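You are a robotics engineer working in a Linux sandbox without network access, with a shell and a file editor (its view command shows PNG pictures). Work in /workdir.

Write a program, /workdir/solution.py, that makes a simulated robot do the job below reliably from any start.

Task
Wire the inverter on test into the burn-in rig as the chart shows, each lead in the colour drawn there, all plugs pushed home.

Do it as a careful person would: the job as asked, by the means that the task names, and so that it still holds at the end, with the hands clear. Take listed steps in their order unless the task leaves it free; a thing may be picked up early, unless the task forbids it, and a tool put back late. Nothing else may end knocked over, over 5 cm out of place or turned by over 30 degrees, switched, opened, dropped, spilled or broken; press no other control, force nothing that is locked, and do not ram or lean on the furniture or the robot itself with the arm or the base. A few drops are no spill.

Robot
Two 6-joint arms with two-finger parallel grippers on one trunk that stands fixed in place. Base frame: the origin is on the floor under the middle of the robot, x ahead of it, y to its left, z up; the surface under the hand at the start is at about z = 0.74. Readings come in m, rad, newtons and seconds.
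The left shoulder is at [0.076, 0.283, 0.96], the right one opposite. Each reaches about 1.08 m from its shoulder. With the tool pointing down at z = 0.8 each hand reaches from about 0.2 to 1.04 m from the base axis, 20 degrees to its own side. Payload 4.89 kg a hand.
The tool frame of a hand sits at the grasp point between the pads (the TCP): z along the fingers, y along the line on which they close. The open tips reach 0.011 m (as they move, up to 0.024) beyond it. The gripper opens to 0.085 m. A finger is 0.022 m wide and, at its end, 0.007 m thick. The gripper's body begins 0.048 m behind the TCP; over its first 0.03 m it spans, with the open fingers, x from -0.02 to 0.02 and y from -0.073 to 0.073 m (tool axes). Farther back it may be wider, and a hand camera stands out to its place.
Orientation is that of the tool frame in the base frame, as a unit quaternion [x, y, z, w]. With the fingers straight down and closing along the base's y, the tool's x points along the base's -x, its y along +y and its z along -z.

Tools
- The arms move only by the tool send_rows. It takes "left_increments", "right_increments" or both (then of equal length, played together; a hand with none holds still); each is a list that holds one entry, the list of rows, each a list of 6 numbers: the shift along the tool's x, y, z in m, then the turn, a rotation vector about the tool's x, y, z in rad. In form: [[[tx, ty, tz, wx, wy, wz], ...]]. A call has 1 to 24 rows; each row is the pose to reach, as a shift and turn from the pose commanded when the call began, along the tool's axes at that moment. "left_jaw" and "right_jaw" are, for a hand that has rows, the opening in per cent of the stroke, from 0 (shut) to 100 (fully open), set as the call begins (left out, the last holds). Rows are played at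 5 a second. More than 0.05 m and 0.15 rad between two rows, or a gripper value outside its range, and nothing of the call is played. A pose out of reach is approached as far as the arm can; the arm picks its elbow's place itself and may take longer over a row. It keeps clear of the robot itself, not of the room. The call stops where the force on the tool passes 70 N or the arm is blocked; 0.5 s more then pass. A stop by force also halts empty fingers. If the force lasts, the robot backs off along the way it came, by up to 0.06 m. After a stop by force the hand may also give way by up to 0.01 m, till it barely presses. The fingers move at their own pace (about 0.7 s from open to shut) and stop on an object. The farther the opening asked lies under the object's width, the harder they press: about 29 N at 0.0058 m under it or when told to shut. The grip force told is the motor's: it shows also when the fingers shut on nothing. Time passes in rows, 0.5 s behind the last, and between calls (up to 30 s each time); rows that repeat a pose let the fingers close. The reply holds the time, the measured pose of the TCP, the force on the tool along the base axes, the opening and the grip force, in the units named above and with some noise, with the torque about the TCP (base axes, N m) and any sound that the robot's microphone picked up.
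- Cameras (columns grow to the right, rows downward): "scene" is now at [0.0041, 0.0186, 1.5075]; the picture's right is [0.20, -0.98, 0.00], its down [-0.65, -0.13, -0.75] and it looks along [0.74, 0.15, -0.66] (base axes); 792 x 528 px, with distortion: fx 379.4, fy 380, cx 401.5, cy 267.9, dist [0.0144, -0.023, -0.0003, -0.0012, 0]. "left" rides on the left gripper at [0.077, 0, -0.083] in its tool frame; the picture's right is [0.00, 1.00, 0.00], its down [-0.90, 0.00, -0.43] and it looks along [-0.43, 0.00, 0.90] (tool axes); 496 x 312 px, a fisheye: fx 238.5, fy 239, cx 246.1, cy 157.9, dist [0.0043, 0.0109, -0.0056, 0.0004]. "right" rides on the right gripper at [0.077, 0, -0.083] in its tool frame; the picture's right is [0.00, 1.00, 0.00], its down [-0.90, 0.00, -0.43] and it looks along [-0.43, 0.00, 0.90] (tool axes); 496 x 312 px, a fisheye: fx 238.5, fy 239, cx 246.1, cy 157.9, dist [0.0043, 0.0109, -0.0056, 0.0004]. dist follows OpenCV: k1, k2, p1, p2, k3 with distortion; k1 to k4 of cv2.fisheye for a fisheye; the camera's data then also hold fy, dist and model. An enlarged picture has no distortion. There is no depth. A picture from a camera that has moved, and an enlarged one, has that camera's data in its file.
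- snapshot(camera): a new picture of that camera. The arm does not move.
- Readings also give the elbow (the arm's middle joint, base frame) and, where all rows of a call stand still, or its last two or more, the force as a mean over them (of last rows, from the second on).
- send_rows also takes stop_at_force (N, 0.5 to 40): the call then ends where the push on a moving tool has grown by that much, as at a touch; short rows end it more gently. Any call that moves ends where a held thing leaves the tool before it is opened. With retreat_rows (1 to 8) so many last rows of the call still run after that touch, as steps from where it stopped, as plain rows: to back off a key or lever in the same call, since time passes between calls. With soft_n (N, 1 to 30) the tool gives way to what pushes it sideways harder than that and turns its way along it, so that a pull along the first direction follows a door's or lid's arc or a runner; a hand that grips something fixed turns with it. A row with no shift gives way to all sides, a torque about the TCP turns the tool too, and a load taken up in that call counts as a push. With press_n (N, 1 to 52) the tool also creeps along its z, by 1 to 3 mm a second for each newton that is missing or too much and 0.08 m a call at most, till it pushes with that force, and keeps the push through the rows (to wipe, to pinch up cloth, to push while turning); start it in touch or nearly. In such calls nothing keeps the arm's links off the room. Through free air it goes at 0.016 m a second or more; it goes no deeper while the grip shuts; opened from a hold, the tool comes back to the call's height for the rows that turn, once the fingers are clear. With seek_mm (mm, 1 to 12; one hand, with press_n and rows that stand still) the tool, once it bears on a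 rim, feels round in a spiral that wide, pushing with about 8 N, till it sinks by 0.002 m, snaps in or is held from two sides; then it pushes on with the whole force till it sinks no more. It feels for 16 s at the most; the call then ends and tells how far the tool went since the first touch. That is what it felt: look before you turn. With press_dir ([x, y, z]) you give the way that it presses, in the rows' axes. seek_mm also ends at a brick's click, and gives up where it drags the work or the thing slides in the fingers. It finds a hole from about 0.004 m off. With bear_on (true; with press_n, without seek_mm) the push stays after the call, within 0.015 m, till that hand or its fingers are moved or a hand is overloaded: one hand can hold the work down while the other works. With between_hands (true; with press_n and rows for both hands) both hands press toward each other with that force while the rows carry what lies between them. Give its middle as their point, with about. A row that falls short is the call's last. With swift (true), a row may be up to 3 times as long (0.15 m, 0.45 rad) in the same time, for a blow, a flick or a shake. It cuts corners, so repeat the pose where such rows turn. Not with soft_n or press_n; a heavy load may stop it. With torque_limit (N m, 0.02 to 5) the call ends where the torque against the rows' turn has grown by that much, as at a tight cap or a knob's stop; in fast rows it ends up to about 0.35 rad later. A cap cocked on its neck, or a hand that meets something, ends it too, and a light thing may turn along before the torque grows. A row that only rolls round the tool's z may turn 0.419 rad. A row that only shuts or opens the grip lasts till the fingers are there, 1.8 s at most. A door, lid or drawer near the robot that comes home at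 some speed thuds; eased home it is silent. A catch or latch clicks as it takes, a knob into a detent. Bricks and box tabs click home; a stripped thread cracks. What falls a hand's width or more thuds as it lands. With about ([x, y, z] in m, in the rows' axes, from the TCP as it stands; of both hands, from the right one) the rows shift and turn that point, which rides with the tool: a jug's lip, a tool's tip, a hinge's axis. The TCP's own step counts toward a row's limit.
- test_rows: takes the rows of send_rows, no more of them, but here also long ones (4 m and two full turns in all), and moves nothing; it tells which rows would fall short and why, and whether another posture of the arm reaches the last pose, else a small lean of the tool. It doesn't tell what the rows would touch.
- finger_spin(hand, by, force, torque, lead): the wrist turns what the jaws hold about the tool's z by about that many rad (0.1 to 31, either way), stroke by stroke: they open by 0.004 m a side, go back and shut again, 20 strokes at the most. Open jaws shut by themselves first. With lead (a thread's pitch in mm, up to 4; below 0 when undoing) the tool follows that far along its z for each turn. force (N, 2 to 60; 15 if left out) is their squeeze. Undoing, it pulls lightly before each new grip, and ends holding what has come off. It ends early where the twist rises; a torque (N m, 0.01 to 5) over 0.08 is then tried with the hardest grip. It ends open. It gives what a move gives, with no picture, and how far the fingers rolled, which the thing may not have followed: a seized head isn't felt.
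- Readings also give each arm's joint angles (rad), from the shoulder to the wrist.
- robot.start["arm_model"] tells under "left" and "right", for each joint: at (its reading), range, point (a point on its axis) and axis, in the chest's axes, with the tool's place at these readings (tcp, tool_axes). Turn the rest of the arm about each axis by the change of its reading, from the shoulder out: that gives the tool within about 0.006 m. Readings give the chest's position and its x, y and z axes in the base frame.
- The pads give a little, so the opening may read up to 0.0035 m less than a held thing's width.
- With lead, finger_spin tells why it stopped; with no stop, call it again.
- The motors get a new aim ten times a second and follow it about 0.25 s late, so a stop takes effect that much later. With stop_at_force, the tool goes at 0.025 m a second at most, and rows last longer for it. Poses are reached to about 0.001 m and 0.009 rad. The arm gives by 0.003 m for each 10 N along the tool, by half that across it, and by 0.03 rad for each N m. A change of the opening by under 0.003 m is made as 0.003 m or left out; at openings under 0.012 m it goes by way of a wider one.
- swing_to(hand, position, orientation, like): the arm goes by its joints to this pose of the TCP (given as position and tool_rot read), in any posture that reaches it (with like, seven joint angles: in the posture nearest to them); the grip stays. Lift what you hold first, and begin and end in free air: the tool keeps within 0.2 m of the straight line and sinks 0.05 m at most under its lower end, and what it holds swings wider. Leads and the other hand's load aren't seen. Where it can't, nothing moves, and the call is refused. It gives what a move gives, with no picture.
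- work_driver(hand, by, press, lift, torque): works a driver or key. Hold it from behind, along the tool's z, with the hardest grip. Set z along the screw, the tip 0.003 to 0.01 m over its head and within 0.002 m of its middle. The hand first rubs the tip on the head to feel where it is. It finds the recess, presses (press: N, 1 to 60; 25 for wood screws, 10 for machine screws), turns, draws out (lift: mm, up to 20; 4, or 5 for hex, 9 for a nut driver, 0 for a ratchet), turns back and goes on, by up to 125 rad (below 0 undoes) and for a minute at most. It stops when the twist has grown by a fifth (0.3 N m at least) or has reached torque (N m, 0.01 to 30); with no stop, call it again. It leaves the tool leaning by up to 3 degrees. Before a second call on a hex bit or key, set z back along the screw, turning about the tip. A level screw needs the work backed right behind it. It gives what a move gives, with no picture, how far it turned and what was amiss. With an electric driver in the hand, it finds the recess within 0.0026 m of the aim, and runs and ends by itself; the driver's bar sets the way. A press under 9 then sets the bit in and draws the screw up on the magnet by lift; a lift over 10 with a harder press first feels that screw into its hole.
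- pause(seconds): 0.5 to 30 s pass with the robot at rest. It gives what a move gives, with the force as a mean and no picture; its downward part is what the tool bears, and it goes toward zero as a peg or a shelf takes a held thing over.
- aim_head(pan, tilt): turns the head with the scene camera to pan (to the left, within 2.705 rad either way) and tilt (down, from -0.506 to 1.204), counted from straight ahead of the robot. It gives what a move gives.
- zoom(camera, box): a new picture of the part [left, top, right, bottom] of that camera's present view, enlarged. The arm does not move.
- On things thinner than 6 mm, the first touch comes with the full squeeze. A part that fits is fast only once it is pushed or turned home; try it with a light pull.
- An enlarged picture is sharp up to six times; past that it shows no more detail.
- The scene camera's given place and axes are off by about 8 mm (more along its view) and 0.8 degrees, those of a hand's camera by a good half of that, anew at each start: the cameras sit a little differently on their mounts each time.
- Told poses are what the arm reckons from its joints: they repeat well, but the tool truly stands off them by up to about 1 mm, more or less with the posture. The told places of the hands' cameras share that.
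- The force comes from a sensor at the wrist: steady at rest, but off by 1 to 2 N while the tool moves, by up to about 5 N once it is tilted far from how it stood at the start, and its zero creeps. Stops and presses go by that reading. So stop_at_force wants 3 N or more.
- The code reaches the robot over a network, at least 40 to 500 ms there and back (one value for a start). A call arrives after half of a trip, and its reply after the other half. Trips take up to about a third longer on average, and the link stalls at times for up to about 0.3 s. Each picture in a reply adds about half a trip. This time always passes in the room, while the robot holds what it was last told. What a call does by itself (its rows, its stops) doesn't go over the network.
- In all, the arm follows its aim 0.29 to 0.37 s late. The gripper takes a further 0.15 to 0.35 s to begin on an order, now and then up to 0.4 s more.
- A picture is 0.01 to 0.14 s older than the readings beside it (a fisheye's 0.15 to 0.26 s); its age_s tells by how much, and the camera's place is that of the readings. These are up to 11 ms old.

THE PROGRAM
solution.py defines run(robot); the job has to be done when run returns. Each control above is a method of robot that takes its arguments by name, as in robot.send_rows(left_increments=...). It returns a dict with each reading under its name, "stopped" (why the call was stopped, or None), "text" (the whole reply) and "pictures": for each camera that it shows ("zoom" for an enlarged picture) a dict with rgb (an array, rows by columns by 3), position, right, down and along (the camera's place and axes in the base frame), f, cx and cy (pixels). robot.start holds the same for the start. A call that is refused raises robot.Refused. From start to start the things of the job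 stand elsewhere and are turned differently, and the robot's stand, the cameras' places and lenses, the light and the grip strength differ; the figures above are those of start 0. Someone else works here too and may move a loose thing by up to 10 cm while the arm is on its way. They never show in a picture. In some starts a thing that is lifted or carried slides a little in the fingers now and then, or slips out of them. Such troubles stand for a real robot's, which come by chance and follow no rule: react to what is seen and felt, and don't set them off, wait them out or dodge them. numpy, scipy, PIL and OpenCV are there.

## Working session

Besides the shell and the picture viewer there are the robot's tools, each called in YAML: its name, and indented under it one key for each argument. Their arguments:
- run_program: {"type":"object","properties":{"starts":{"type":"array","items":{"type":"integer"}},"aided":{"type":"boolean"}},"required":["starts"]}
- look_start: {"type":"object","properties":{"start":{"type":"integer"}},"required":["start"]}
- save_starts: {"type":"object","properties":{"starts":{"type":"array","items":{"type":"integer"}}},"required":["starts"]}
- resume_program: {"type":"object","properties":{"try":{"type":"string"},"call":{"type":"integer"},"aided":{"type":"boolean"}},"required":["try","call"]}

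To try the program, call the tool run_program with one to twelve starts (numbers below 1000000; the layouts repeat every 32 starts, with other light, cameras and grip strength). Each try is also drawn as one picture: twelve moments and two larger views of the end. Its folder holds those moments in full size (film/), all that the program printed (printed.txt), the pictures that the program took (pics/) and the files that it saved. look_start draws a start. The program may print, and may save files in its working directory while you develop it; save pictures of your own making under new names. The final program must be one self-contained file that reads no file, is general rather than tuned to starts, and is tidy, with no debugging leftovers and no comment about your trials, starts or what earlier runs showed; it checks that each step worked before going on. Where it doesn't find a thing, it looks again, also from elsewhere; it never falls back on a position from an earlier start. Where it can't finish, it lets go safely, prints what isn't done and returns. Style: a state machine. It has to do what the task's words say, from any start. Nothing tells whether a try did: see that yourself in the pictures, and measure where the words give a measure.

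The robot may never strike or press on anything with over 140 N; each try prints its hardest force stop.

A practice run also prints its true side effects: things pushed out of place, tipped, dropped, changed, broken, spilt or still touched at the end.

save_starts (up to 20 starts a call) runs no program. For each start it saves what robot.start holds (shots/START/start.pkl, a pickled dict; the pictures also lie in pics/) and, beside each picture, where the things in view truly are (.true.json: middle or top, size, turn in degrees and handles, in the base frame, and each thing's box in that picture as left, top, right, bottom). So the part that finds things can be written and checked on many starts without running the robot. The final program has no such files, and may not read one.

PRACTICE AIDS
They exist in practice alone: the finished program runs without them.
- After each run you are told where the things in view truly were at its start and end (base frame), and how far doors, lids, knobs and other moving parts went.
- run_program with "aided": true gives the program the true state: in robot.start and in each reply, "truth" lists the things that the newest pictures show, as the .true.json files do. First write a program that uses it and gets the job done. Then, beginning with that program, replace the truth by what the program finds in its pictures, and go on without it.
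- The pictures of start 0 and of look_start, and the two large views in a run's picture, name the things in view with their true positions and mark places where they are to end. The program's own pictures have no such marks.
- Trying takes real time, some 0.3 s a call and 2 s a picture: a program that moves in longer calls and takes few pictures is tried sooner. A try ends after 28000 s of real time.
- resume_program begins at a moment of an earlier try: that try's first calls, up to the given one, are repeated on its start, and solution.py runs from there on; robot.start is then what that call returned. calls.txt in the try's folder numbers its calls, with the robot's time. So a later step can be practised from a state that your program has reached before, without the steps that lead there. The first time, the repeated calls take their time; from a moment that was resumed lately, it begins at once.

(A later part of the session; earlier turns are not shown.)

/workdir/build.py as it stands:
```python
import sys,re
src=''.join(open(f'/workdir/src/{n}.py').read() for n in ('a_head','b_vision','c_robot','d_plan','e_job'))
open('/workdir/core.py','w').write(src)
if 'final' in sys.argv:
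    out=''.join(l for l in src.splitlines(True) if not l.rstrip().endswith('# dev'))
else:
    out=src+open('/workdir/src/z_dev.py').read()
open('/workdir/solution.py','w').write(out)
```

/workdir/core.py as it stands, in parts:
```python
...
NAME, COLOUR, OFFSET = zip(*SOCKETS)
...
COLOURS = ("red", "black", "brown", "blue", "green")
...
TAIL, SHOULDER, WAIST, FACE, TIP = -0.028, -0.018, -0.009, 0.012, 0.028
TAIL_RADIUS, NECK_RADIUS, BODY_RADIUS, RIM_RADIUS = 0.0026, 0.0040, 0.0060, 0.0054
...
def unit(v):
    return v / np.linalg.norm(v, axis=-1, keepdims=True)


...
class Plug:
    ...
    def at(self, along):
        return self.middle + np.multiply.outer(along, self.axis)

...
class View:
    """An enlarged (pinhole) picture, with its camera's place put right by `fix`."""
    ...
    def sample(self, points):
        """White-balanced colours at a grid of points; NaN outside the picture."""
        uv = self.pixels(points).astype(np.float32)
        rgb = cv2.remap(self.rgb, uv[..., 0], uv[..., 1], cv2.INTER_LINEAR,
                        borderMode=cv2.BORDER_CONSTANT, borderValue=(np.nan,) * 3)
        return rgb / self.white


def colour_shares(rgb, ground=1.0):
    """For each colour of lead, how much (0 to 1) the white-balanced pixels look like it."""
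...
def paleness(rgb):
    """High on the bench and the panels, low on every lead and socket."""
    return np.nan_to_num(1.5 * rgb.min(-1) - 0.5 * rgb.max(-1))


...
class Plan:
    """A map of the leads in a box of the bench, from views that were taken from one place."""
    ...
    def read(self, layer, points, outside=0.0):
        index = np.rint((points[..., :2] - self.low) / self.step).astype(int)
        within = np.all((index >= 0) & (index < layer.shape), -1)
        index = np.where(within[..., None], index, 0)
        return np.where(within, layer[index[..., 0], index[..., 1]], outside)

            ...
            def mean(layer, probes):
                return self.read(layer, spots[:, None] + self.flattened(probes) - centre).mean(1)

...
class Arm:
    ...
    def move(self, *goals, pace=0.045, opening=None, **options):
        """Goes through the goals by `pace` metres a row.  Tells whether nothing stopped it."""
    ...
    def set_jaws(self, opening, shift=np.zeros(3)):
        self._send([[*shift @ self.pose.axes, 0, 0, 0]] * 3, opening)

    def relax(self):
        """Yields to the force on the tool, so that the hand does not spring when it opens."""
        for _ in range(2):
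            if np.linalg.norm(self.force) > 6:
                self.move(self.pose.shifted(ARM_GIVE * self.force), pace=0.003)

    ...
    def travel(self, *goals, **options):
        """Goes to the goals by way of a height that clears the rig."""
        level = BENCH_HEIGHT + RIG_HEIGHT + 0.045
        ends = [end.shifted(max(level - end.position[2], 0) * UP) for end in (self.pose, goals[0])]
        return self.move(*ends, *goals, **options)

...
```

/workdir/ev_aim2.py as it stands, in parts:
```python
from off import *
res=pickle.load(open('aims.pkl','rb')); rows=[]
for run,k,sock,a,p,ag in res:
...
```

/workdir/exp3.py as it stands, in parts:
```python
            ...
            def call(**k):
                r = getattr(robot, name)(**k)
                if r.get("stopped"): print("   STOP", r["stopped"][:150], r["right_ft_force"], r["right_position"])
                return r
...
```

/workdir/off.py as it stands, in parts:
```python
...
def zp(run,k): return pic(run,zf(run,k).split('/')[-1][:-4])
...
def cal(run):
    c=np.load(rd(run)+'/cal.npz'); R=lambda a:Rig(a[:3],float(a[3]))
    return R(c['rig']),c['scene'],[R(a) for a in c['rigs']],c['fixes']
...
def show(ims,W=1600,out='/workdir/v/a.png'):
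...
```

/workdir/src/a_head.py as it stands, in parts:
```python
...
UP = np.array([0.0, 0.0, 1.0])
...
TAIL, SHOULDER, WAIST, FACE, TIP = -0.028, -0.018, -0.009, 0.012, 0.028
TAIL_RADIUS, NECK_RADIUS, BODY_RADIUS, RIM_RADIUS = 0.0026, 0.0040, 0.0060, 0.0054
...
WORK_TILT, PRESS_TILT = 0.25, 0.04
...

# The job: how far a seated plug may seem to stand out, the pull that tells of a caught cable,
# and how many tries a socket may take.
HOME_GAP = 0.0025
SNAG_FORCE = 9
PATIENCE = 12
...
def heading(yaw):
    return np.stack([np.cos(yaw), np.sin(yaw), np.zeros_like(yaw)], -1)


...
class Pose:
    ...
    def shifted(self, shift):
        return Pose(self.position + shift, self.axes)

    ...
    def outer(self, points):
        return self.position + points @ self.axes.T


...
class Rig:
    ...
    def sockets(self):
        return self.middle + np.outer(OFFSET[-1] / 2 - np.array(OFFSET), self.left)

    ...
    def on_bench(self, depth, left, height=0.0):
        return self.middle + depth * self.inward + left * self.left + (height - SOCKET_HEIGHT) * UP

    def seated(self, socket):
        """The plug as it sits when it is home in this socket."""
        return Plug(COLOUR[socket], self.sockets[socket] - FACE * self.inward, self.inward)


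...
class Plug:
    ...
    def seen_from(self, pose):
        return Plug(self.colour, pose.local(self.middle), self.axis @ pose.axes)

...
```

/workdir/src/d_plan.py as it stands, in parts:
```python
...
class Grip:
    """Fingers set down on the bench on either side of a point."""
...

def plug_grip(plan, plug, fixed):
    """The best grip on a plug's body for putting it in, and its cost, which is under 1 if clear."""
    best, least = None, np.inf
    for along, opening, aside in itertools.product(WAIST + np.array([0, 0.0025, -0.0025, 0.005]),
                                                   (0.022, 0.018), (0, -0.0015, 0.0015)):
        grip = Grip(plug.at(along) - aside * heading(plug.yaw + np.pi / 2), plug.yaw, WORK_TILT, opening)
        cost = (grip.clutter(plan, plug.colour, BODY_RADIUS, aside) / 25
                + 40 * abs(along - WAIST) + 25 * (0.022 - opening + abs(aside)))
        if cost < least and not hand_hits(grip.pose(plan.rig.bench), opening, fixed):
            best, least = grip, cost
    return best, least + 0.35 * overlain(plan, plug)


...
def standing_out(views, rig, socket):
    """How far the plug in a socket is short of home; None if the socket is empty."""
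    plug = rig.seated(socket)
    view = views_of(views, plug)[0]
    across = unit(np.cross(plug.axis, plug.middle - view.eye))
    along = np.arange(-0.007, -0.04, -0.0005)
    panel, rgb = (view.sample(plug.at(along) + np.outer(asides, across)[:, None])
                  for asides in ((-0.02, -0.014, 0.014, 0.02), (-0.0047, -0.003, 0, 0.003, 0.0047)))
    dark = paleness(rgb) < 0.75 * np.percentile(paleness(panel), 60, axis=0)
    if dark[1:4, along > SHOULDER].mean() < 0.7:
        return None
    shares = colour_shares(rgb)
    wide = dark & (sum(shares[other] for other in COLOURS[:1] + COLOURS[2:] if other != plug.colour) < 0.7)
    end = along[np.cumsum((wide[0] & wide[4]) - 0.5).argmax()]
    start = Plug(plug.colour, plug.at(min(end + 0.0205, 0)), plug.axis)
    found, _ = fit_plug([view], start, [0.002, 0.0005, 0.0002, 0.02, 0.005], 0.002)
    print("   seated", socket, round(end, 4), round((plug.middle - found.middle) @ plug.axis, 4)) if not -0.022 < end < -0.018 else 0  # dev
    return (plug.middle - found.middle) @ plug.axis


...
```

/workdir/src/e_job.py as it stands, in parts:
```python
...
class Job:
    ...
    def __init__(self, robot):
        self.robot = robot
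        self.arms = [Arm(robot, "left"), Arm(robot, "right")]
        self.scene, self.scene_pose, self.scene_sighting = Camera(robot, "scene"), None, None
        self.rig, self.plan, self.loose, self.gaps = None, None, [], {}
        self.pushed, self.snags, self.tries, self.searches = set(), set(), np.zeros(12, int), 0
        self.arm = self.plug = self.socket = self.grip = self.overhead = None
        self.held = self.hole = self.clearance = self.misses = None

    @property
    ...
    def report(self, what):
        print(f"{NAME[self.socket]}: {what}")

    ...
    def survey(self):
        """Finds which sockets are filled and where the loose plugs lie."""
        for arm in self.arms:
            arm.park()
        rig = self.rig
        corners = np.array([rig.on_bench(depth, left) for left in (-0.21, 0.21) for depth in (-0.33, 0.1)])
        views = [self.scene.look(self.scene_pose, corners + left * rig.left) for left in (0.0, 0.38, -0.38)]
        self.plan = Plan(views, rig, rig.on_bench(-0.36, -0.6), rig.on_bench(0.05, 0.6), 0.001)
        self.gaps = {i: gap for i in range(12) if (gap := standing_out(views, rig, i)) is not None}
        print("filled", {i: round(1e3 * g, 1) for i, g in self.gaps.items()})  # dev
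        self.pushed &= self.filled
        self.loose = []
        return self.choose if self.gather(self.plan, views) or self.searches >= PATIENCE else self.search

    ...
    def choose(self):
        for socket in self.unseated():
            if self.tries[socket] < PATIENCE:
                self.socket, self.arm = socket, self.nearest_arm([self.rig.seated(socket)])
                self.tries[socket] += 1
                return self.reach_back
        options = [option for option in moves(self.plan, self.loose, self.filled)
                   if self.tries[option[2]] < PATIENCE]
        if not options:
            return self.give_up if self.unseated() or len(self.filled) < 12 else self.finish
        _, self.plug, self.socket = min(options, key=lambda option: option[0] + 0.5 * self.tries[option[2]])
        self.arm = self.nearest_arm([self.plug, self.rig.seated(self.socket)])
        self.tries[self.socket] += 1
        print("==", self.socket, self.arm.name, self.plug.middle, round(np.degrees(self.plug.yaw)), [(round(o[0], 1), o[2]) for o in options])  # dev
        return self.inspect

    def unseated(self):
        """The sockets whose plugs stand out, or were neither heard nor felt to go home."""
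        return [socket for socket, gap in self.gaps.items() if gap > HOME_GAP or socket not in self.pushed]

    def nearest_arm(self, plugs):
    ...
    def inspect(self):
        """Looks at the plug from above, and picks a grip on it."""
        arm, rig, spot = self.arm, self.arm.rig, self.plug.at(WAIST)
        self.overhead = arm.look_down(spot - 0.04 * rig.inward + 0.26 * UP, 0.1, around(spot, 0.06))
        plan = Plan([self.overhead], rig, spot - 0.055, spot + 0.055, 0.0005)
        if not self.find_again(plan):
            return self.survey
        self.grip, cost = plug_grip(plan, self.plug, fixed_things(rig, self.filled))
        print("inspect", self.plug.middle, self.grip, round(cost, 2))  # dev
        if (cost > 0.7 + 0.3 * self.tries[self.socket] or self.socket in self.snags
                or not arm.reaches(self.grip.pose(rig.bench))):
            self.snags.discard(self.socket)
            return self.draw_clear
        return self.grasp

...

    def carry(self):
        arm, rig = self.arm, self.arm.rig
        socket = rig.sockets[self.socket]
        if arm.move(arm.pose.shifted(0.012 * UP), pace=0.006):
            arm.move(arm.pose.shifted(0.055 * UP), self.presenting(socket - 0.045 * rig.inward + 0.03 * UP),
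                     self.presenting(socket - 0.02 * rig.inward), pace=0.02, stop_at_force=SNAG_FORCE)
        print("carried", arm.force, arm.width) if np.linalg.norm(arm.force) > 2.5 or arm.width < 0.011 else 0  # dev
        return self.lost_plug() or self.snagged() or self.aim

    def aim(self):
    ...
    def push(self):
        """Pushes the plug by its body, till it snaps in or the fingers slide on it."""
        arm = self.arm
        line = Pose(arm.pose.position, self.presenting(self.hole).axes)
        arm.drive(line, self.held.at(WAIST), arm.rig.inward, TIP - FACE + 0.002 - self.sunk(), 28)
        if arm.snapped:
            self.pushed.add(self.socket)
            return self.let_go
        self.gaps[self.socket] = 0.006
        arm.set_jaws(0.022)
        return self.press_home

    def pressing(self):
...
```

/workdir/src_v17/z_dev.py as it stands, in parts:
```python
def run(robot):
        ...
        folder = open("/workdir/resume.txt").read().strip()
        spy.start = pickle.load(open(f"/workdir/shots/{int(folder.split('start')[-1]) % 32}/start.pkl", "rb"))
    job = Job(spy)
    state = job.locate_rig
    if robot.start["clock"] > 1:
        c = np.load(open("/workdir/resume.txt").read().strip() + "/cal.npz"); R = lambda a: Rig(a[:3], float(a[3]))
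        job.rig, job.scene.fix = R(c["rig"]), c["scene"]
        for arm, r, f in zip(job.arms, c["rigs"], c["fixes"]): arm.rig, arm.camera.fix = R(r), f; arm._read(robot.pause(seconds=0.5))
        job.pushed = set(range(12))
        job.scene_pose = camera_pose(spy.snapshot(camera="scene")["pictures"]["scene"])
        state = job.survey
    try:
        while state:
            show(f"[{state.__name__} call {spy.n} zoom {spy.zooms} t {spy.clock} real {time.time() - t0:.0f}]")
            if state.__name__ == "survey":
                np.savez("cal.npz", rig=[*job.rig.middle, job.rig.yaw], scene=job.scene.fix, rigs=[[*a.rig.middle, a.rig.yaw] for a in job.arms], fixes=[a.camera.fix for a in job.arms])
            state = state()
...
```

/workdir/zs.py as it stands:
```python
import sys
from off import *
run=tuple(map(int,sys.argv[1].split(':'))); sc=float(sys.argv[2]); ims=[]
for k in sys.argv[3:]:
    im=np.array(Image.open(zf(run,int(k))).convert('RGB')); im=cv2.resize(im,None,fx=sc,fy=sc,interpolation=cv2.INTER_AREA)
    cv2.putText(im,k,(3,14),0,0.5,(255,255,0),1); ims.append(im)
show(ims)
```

View /workdir/v/a.png

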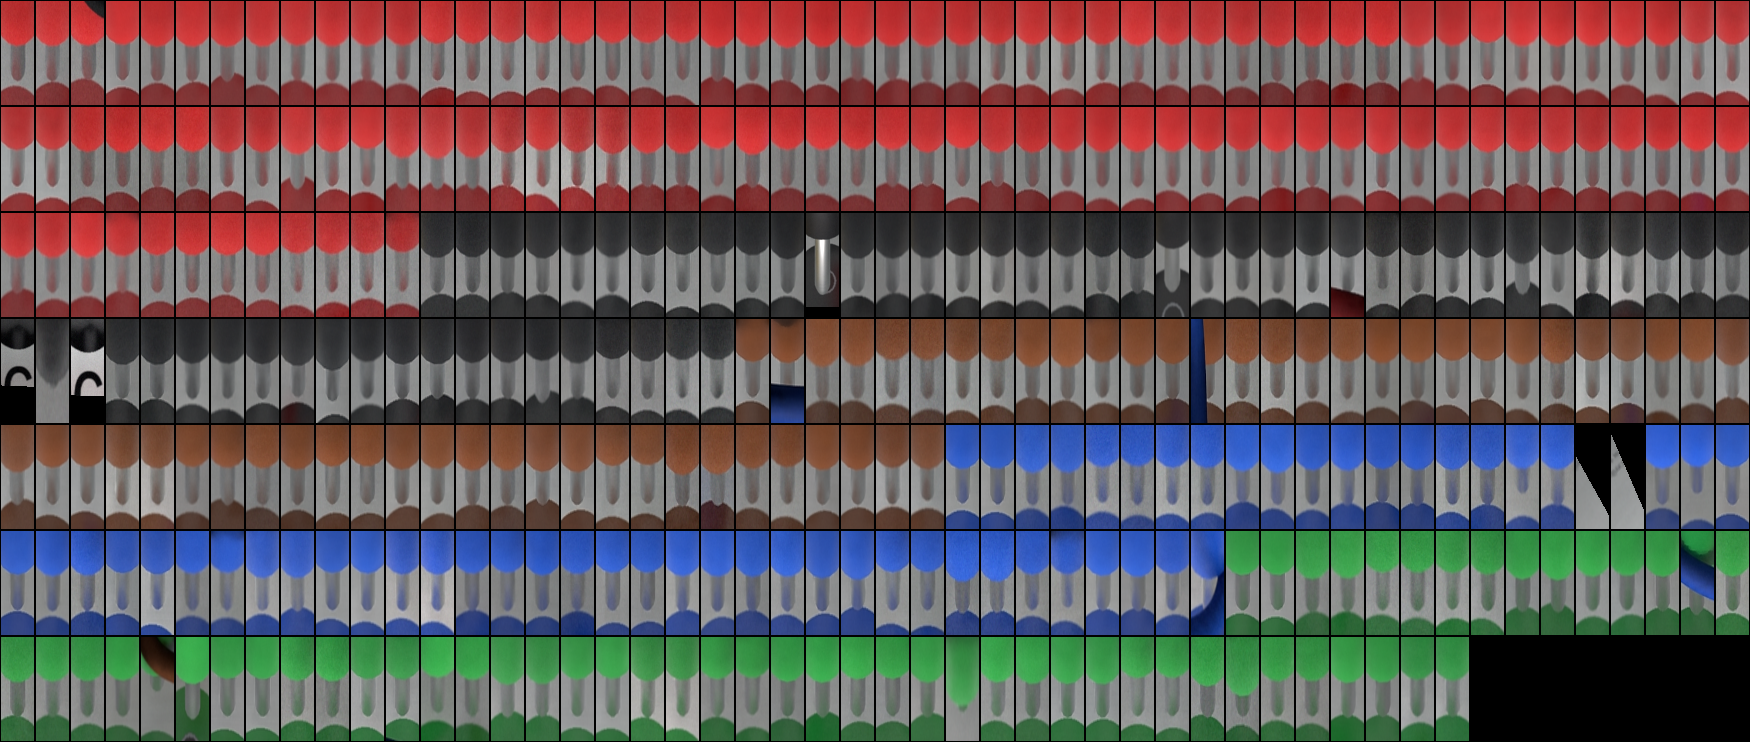

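```bash
cd /workdir && cat > ev_aim3.py <<'E'
from off import *
res=pickle.load(open('aims.pkl','rb')); rows=[]
def covered(view,plug):
    to=view.eye-plug.at(FACE); near=unit(to-(to@plug.axis)*plug.axis); side=np.cross(plug.axis,near)
    hidden=RIM_RADIUS*abs(to@plug.axis)/(to@near)
    along=np.arange(FACE+hidden+0.001,TIP,0.00025)
    if not len(along): return 0,0
    pale=paleness(view.sample(plug.at(along)[:,None]+np.linspace(-0.001,0.001,5)[:,None]*side)).mean(1)
    return np.sort(pale)[min(5,len(pale)-1)], len(along)
for run,k,sock,a,p,ag in res:
    rig,sf,rigs,fixes=cal(run); v=View(zp(run,k),fixes[a])
    rows.append((*covered(v,p),run,k,sock,COLOUR[sock],round(ag,2)))
rows.sort(key=lambda r:r[0])
ims=[]
for r in rows[:40]:
    print(round(float(r[0]),2),r[1:])
    if len(ims)<18:
        im=zp(r[2],r[3])['rgb']; im=cv2.resize(im,None,fx=.6,fy=.6,interpolation=cv2.INTER_AREA); cv2.putText(im,f'{r[2]} {r[3]} {r[0]:.2f}',(3,14),0,0.5,(255,255,0),1); ims.append(im)
show(ims,1800)
E
python ev_aim3.py
```

```text
-0.04 (29, (17, 12), 97, 8, 'green', np.float64(0.62))
0.0 (44, (17, 15), 58, 10, 'blue', np.float64(0.0))
0.0 (45, (17, 15), 59, 10, 'blue', np.float64(0.0))
0.02 (40, (21, 22), 80, 4, 'black', np.float64(0.5))
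0.1 (36, (21, 22), 92, 4, 'black', np.float64(0.56))
0.13 (27, (16, 4), 87, 9, 'brown', np.float64(0.91))
0.22 (27, (17, 12), 85, 9, 'brown', np.float64(0.74))
0.33 (24, (21, 26), 22, 10, 'blue', np.float64(0.91))
0.33 (25, (21, 20), 92, 2, 'red', np.float64(0.91))
0.34 (27, (17, 19), 22, 2, 'red', np.float64(0.94))
0.35 (27, (21, 20), 81, 0, 'red', np.float64(0.91))
0.35 (27, (17, 12), 68, 10, 'blue', np.float64(0.97))
0.35 (28, (21, 22), 16, 10, 'blue', np.float64(0.94))
0.36 (25, (21, 26), 16, 7, 'blue', np.float64(0.88))
0.36 (28, (16, 6), 56, 2, 'red', np.float64(0.94))
0.36 (28, (17, 12), 52, 7, 'blue', np.float64(0.74))
0.36 (27, (16, 6), 27, 3, 'red', np.float64(0.94))
0.36 (27, (21, 20), 57, 3, 'red', np.float64(0.91))
0.36 (28, (16, 4), 40, 2, 'red', np.float64(0.94))
0.36 (27, (21, 24), 34, 2, 'red', np.float64(0.94))
0.36 (27, (21, 28), 80, 3, 'red', np.float64(0.94))
0.36 (28, (21, 20), 63, 5, 'red', np.float64(0.94))
0.36 (27, (21, 24), 28, 0, 'red', np.float64(0.94))
0.36 (27, (17, 16), 22, 2, 'red', np.float64(0.94))
0.36 (27, (17, 19), 63, 5, 'red', np.float64(0.94))
0.37 (27, (17, 8), 52, 0, 'red', np.float64(0.91))
0.37 (27, (17, 19), 16, 0, 'red', np.float64(0.94))
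0.37 (27, (17, 15), 34, 2, 'red', np.float64(0.94))
0.37 (28, (17, 18), 39, 3, 'red', np.float64(0.94))
0.37 (27, (17, 11), 34, 5, 'red', np.float64(0.94))
0.37 (27, (17, 15), 83, 5, 'red', np.float64(0.91))
0.37 (29, (16, 7), 22, 3, 'red', np.float64(0.91))
0.37 (29, (16, 7), 82, 7, 'blue', np.float64(0.94))
0.37 (28, (17, 18), 27, 10, 'blue', np.float64(0.94))
0.37 (27, (21, 25), 16, 7, 'blue', np.float64(0.94))
0.37 (28, (17, 19), 57, 3, 'red', np.float64(0.94))
0.37 (27, (17, 11), 16, 7, 'blue', np.float64(0.91))
0.37 (27, (17, 17), 68, 2, 'red', np.float64(0.94))
0.37 (29, (21, 26), 52, 2, 'red', np.float64(0.94))
0.37 (27, (17, 17), 33, 3, 'red', np.float64(0.94))
```

View /workdir/v/a.png

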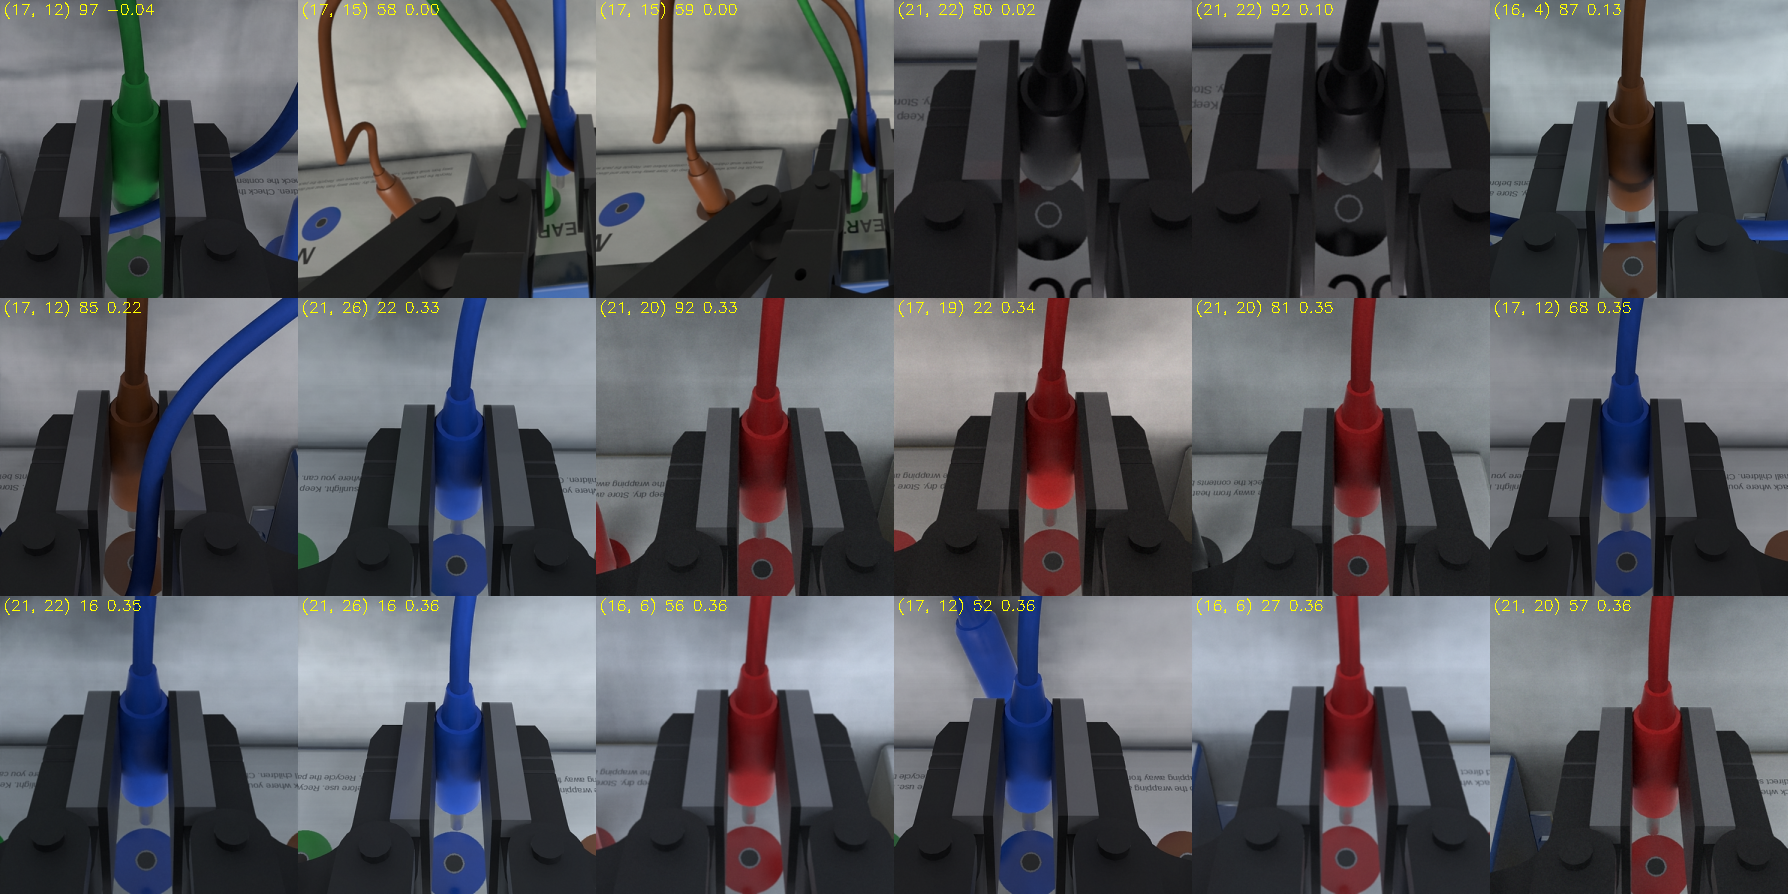

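```bash
cd /workdir && grep -n "^==\|inspect \[" runs/021_start31/log.txt | cut -c1-220; python zs.py 21:31 1.0 39 45 51 57; grep -c "relief" runs/0{16,17,21}*/log.txt | awk -F: '{s+=$2} END{print s}'; python - <<'E'
import glob,re
n=ns=0
for d in sorted(glob.glob('/workdir/runs/0[12]*')):
    if d.split('/')[-1][:3] not in ('016','017','021') or d.endswith('start31'): continue
    t=open(d+'/log.txt').read()
    for m in re.finditer(r'\[(\w+) call[^\n]*\n((?:(?!\[\w+ call)[^\n]*\n)*)',t):
        if m[1]=='press_home':
            n+=1
            if 'True' not in m[2]:
                ns+=1; print(d[-11:],m[0][:32],m[2].strip().split('\n')[-1])
print(n,ns)
E
```

```text
12:== 9 right [ 0.8032 -0.2066  0.7465] -26 [(3.7, 0), (3.4, 2), (3.4, 3), (3.3, 5), (4.0, 1), (4.1, 4), (1.9, 6), (1.9, 9), (2.5, 7), (2.2, 10), (3.1, 8), (3.1, 11)]
14:inspect [ 0.8051 -0.2067  0.7465] Grip(point=([ 0.7971, -0.2028,  0.7465]), yaw=-0.4586, tilt=0.25, opening=0.022) 0.0
35:== 6 right [ 0.8425 -0.1497  0.7465] -33 [(3.3, 0), (3.1, 2), (3.0, 3), (2.9, 5), (3.7, 1), (3.7, 4), (-1.9, 6), (1.9, 7), (1.6, 10), (2.5, 8), (2.6, 11)]
37:inspect [ 0.8443 -0.1499  0.7465] None inf
50:== 6 right [ 0.791  -0.1338  0.7465] -28 [(3.7, 0), (3.4, 2), (3.4, 3), (3.3, 5), (4.0, 1), (4.1, 4), (-2.5, 6), (2.3, 7), (1.8, 10), (2.5, 8), (2.7, 11)]
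52:inspect [ 0.7926 -0.1336  0.7465] Grip(point=([ 0.7847, -0.1294,  0.7465]), yaw=-0.4780, tilt=0.25, opening=0.022) 0.0
73:== 8 right [ 0.7427 -0.2757  0.7465] 18 [(2.7, 0), (2.4, 2), (2.4, 3), (2.3, 5), (3.0, 1), (3.1, 4), (1.8, 7), (1.7, 10), (1.0, 8), (1.2, 11)]
75:inspect [ 0.7444 -0.2761  0.7465] Grip(point=([ 0.7359, -0.2788,  0.7465]), yaw=0.3105, tilt=0.25, opening=0.022) 0.0
97:== 11 right [ 0.7675 -0.3293  0.7465] -51 [(2.7, 0), (2.4, 2), (2.3, 3), (2.2, 5), (3.0, 1), (3.1, 4), (1.6, 7), (1.5, 10), (-3.3, 11)]
99:inspect [ 0.769  -0.3297  0.7464] Grip(point=([ 0.7634, -0.3227,  0.7464]), yaw=-0.8865, tilt=0.25, opening=0.022) 0.0
121:== 10 right [ 0.7976 -0.0559  0.7465] 36 [(2.7, 0), (2.4, 2), (2.4, 3), (2.3, 5), (3.0, 1), (3.1, 4), (1.6, 7), (1.5, 10)]
123:inspect [ 0.7993 -0.0555  0.7465] Grip(point=([ 0.7961, -0.0579,  0.7465]), yaw=0.6318, tilt=0.25, opening=0.022) 8.24
136:== 7 right [ 0.7848 -0.0047  0.7465] 41 [(2.7, 0), (2.4, 2), (1.9, 3), (1.8, 5), (3.0, 1), (3.1, 4), (1.3, 7), (1.2, 10)]
138:inspect [ 0.7869 -0.0045  0.7465] Grip(point=([ 0.7801, -0.0105,  0.7465]), yaw=0.7199, tilt=0.25, opening=0.022) 0.0
158:== 10 right [ 0.7941 -0.0976  0.7465] 40 [(2.7, 0), (2.4, 2), (1.4, 3), (1.3, 5), (3.0, 1), (3.1, 4), (-3.0, 10)]
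160:inspect [ 0.7936 -0.0991  0.7465] Grip(point=([ 0.7856, -0.1074,  0.7465]), yaw=0.6794, tilt=0.25, opening=0.022) 0.57
409:== 5 left [0.7956 0.065  0.7465] -25 [(2.7, 0), (2.4, 2), (1.4, 3), (1.3, 5), (3.0, 1), (3.1, 4)]
411:inspect [0.7954 0.0661 0.7466] Grip(point=([0.7872, 0.0699, 0.7466]), yaw=-0.4343, tilt=0.25, opening=0.022) 0.0
432:== 3 left [0.8237 0.1212 0.7465] 5 [(-3.2, 3), (2.7, 0), (2.4, 2), (1.7, 1), (1.4, 4)]
434:inspect [0.8231 0.1226 0.7466] Grip(point=([0.8141, 0.1218, 0.7466]), yaw=0.0843, tilt=0.25, opening=0.022) 0.0
453:== 4 left [0.7544 0.1749 0.7466] -11 [(2.7, 0), (2.4, 2), (1.4, 1), (1.1, 4)]
455:inspect [0.7543 0.1761 0.7466] Grip(point=([0.7454, 0.1779, 0.7466]), yaw=-0.2010, tilt=0.25, opening=0.022) 0.0
477:== 1 left [0.775  0.2611 0.7465] 27 [(1.4, 0), (1.4, 2), (-3.4, 1)]
479:inspect [0.7745 0.2622 0.7466] Grip(point=([0.7665, 0.2581, 0.7466]), yaw=0.4733, tilt=0.25, opening=0.022) 0.0
498:== 2 left [0.8213 0.3498 0.7465] 72 [(1.6, 0), (1.4, 2)]
500:inspect [0.8181 0.3508 0.7466] None inf
514:== 0 left [0.7571 0.3818 0.7465] 66 [(1.8, 0), (1.6, 2)]
516:inspect [0.7563 0.3826 0.7466] Grip(point=([0.7526, 0.3744, 0.7466]), yaw=1.1456, tilt=0.25, opening=0.022) 0.0
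536:== 2 left [0.7873 0.3165 0.7465] 94 [(-2.8, 2)]
538:inspect [0.7841 0.3169 0.7466] Grip(point=([0.7839, 0.3053, 0.7466]), yaw=1.4232, tilt=0.25, opening=0.018) 2.48
550:== 2 left [0.7676 0.341  0.7465] 48 [(-2.8, 2)]
552:inspect [0.7662 0.3418 0.7466] Grip(point=([0.7624, 0.3399, 0.7466]), yaw=0.8147, tilt=0.25, opening=0.018) 1.18
15
/016_start6 [press_home call 350 zoom 89 t 6    drive [ 3.5  0.1 -2.1] [-49.9  -2.   -3.6] 0.0077 False
2 1
```

View /workdir/v/a.png

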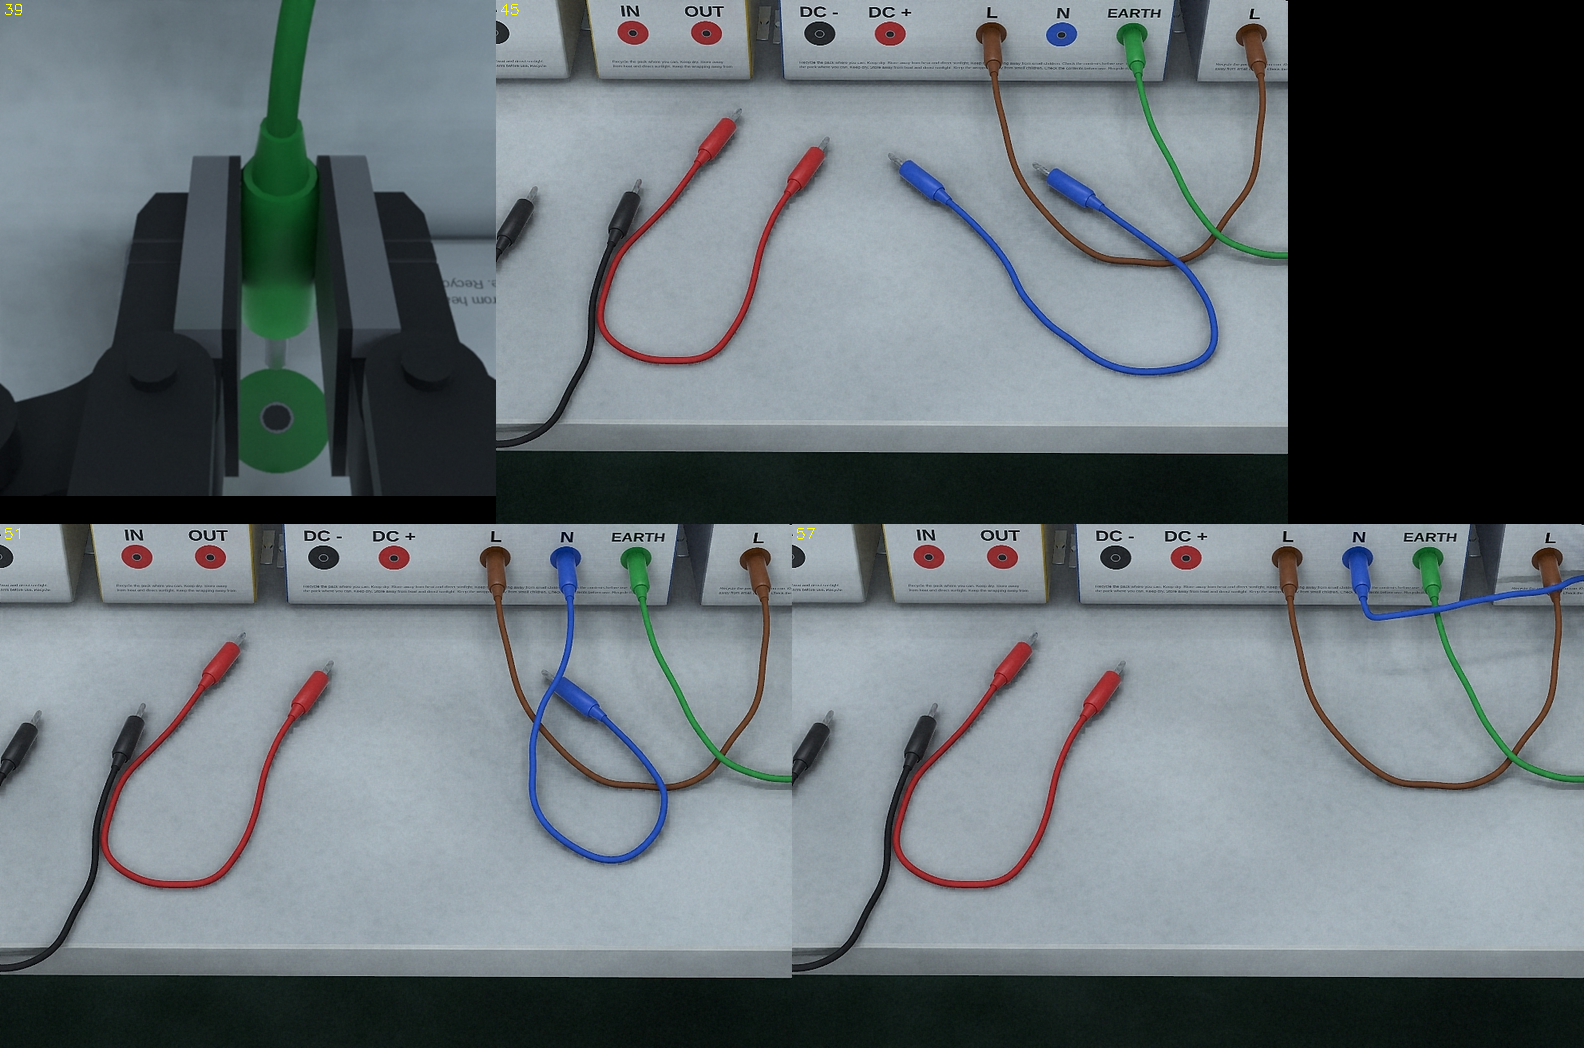

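```bash
cd /workdir && rm -rf src_v21 && cp -r src src_v21 && python - <<'E'
import re
def sub(f,a,b):
    s=open(f).read(); assert s.count(a)==1,(f,a,s.count(a)); open(f,'w').write(s.replace(a,b))
sub('src/a_head.py','''# The job: how far a seated plug may seem to stand out, the pull that tells of a caught cable,
# and how many tries a socket may take.
HOME_GAP = 0.0025
''','''# The job: how far a seated plug may seem to stand out if it was heard to snap in and if not,
# the pull that tells of a caught cable, and how many tries a socket may take.
HEARD_GAP, SILENT_GAP = 0.0025, 0.0015
''')
sub('src/d_plan.py','''def plug_grip(plan, plug, fixed):''','''def overhung(plan, plug):
    """Whether a cable shows beside a plug's front or pin, and so may cross above them."""
    beside = np.outer([-0.009, 0.009], heading(plug.yaw + np.pi / 2))
    points = plug.at(np.arange(WAIST, TIP + 0.01, 0.001))[:, None] + beside
    return np.sum(plan.read(plan.taken, points) > 0.6) > 2


def plug_grip(plan, plug, fixed):''')
sub('src/d_plan.py','''    dark = paleness(rgb) < 0.75 * np.percentile(paleness(panel), 60, axis=0)
''','''    ground = ndimage.grey_closing(np.percentile(paleness(panel), 60, axis=0), 21)
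    dark = paleness(rgb) < 0.75 * ground
''')
f='src/e_job.py'
sub(f,'''        self.pushed, self.snags, self.tries, self.searches = set(), set(), np.zeros(12, int), 0
        self.arm = self.plug = self.socket = self.grip = self.overhead = None
        self.held = self.hole = self.clearance = self.misses = None
''','''        self.heard, self.pressed, self.snags = set(), set(), set()
        self.tries, self.searches = np.zeros(12, int), 0
        self.arm = self.plug = self.socket = self.grip = self.overhead = None
        self.held = self.backing = self.hole = self.clearance = self.misses = None
''')
sub(f,'''        self.pushed &= self.filled
''','''        self.heard &= self.filled
        self.pressed &= self.filled
''')
sub(f,'''                self.tries[socket] += 1
                return self.reach_back
''','''                self.tries[socket] += 1
                jammed = socket in self.pressed - self.heard and self.tries[socket] < PATIENCE - 2
                return self.unplug if jammed else self.reach_back
''')
sub(f,'''        """The sockets whose plugs stand out, or were neither heard nor felt to go home."""
        return [socket for socket, gap in self.gaps.items() if gap > HOME_GAP or socket not in self.pushed]
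''','''        """The sockets whose plugs stand out, or were neither heard to snap in nor pressed home."""
        return [i for i, gap in self.gaps.items()
                if not (i in self.heard and gap < HEARD_GAP or i in self.pressed and gap < SILENT_GAP)]
''')
sub(f,'''        print("inspect", self.plug.middle, self.grip, round(cost, 2))  # dev
''','''        self.backing = 0.03 * overhung(plan, self.plug)
        print("inspect", self.plug.middle, self.grip, round(cost, 2), "backing", self.backing)  # dev
''')
sub(f,'''    def carry(self):
        arm, rig = self.arm, self.arm.rig
        socket = rig.sockets[self.socket]
        if arm.move(arm.pose.shifted(0.012 * UP), pace=0.006):
''','''    def carry(self):
        """Takes the plug to its socket, first backing it out from under a cable if need be."""
        arm, rig = self.arm, self.arm.rig
        socket = rig.sockets[self.socket]
        if self.backing:
            low = arm.pose.shifted(0.005 * UP)
            arm.move(low, low.shifted(-self.backing * self.plug.axis), pace=0.005, stop_at_force=SNAG_FORCE)
        if not arm.stopped and arm.move(arm.pose.shifted(0.012 * UP), pace=0.006):
''')
sub(f,'''            self.pushed.add(self.socket)
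            return self.let_go
''','''            self.heard.add(self.socket)
            return self.let_go
''')
sub(f,'''                self.pushed.add(self.socket)
        return self.let_go

    def put_back(self):
        """Lays the held plug down where it was picked up."""
''','''                (self.heard if arm.snapped else self.pressed).add(self.socket)
        return self.let_go

    def unplug(self):
        """Draws out a plug that will not go home, as when a cable is caught behind it."""
        self.report("the plug will not go home, taking it out")
        arm, rig = self.arm, self.arm.rig
        self.pressed.discard(self.socket)
        plug = rig.seated(self.socket)
        plug.middle = plug.at(-self.gaps[self.socket])
        pose = Grip(plug.at(WAIST), rig.yaw, WORK_TILT, 0.022).pose(plug.middle[2] - BODY_RADIUS)
        arm.travel(pose.shifted(0.04 * UP), opening=0.022)
        if not arm.move(pose, pace=0.005, stop_at_force=6):
            return self.let_go
        arm.set_jaws(0.0)
        self.held = plug.seen_from(arm.pose)
        if not arm.move(pose.shifted(-0.022 * rig.inward), pace=0.003, stop_at_force=25):
            arm.relax()
            return self.let_go
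        print("unplugged", arm.width, arm.force)  # dev
        spot = rig.on_bench(-0.11, (plug.middle - rig.middle) @ rig.left, BODY_RADIUS)
        self.grip = Grip(spot, rig.yaw, WORK_TILT, 0.022)
        self.snags.add(self.socket)
        return self.put_back

    def put_back(self):
        """Lays the held plug down on the bench, at the place of the present grip."""
''')
sub('src/z_dev.py','job.pushed = set(range(12))','job.heard = set(range(12)) - set(map(int, open("/workdir/silent.txt").read().split())); job.pressed = set(range(12)) - job.heard')
E
python build.py && cat > ev_seat.py <<'E'
from off import *
from multiprocessing import Pool
core.print=lambda *a:None
def one(d):
    run=(int(d.split('/')[-1][:3]),int(d.split('start')[-1])); out=[]
    rig,sf,rigs,fixes=cal(run); t=open(d+'/log.txt').read()
    for m in re.finditer(r'\[survey call \d+ zoom (\d+)[^\n]*\n(?:   [^\n]*\n)*filled (\{[^\n]*\})',t):
        k=int(m[1]); old=eval(m[2]); views=[View(zp(run,k+j),sf) for j in range(3)]
        new={i:round(1e3*g,1) for i in range(12) if (g:=standing_out(views,rig,i)) is not None}
        out.append((run,k,old,new))
    return out
if __name__=='__main__':
    ds=sorted(d for d in glob.glob('/workdir/runs/*') if d.split('/')[-1][:3] in ('016','017','021'))
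    res=sum(Pool().map(one,ds),[]); print(len(res))
    for run,k,old,new in res:
        d={i:(old.get(i),new.get(i)) for i in range(12) if (i in old)!=(i in new) or i in old and abs(old[i]-new[i])>0.5}
        if d: print(run,k,d)
    g=np.array([v for r in res for i,v in r[3].items() if not (r[0]==(21,31) and i==10)]); print(len(g),np.percentile(g,[0,1,50,90,99,99.9,100]),(g>1.5).sum())
E
time python ev_seat.py
```

```text
437
(21, 21) 17 {4: (0.0, np.float64(12.1))}
(21, 27) 46 {7: (1.2, np.float64(11.1))}
(21, 27) 57 {7: (1.2, np.float64(11.2))}
(21, 31) 57 {9: (None, np.float64(0.6))}
(21, 31) 61 {9: (None, np.float64(0.6))}
(21, 31) 92 {9: (None, np.float64(0.7))}
2696 [-0.9   -0.1    0.4    0.9    1.4    5.262 12.1  ] 12
real	0m56.542s
user	1m28.129s
sys	0m1.484s
```

```bash
cd /workdir && python - <<'E'
def sub(f,a,b):
    s=open(f).read(); assert s.count(a)==1,(f,a,s.count(a)); open(f,'w').write(s.replace(a,b))
sub('src/d_plan.py','''    ground = ndimage.grey_closing(np.percentile(paleness(panel), 60, axis=0), 21)
    dark = paleness(rgb) < 0.75 * ground
    if dark[1:4, along > SHOULDER].mean() < 0.7:
        return None
    shares = colour_shares(rgb)
    wide = dark & (sum(shares[other] for other in COLOURS[:1] + COLOURS[2:] if other != plug.colour) < 0.7)
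''','''    pale, limit = paleness(rgb), 0.75 * np.percentile(paleness(panel), 60, axis=0)
    if (pale < ndimage.grey_closing(limit, 21))[1:4, along > SHOULDER].mean() < 0.7:
        return None
    foreign = sum(share for name, share in colour_shares(rgb).items() if name not in ("black", plug.colour))
    wide = (pale < limit) & (foreign < 0.7)
''')
E
python build.py && python ev_seat.py; cat > ev_over.py <<'E'
from off import *
from multiprocessing import Pool
core.print=lambda *a:None
def one(d):
    run=(int(d.split('/')[-1][:3]),int(d.split('start')[-1])); out=[]
    rig,sf,rigs,fixes=cal(run); t=open(d+'/log.txt').read()
    for m in re.finditer(r'== (\d+) (\w+)[^\n]*\n\[inspect call \d+ zoom (\d+)[^\n]*\ninspect \[([^\]]*)\] Grip\(.*yaw=(-?[\d.]+)[^\n]*\n\[(\w+)',t):
        sock,a,z=int(m[1]),int(m[2]=='right'),int(m[3])
        v=View(zp(run,z),fixes[a]); plug=Plug(COLOUR[sock],np.array(m[4].split(),float),heading(float(m[5]))); spot=plug.at(WAIST)
        plan=Plan([v],rigs[a],spot-0.055,spot+0.055,0.0005)
        if m[6]=='grasp': out.append((run,z,sock,overhung(plan,plug)))
    return out
if __name__=='__main__':
    ds=sorted(d for d in glob.glob('/workdir/runs/*') if d.split('/')[-1][:3] in ('016','017','021'))
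    res=sum(Pool().map(one,ds),[]); hit=[r for r in res if r[3]]; print(len(res),len(hit)); ims=[]
    for run,z,sock,_ in hit[:60]:
        im=zp(run,z)['rgb']; im=cv2.resize(im,None,fx=.4,fy=.4,interpolation=cv2.INTER_AREA); cv2.putText(im,f'{run} {z} {COLOUR[sock]}',(3,14),0,0.4,(255,255,0),1); ims.append(im)
    show(ims,1800)
E
python ev_over.py
```

```text
437
(21, 31) 57 {9: (None, np.float64(0.6))}
(21, 31) 61 {9: (None, np.float64(0.6))}
(21, 31) 92 {9: (None, np.float64(0.7))}
2696 [-0.9    -0.1     0.4     0.9     1.3     1.7305  2.7   ] 9
347 29
```

View /workdir/v/a.png

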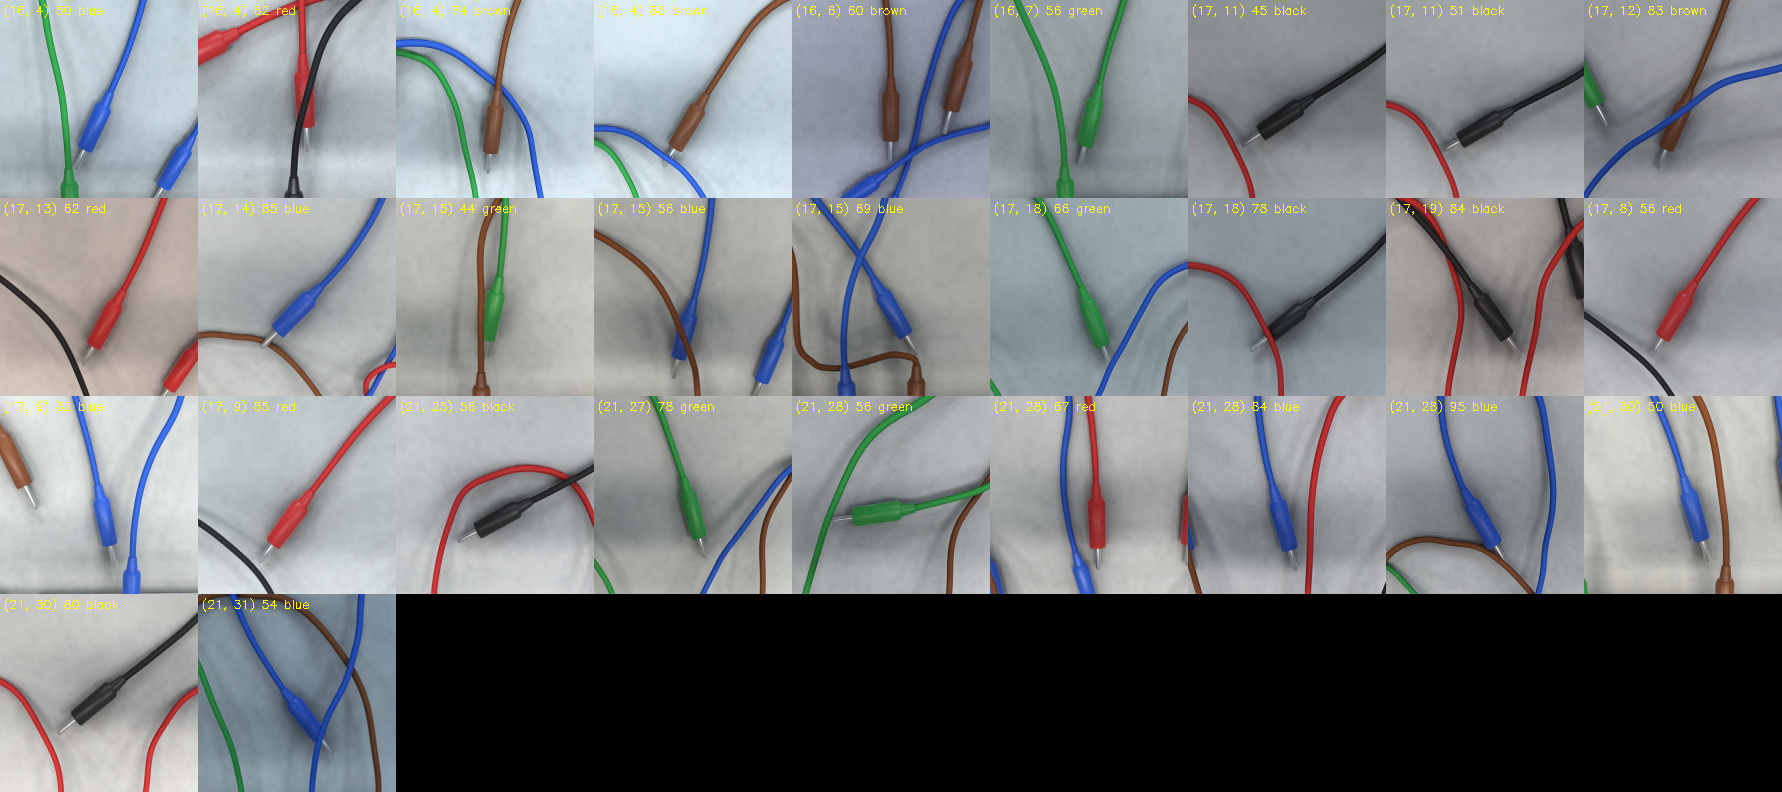

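```bash
cd /workdir && echo /workdir/runs/021_start31 > resume.txt && echo 10 > silent.txt && python build.py && grep -n "^207\|^246\|^ *207\|^ *246" runs/021_start31/calls.txt | cut -c1-150
```

```text
207:207 449.3 s send_rows
246:246 528.2 s send_rows
```

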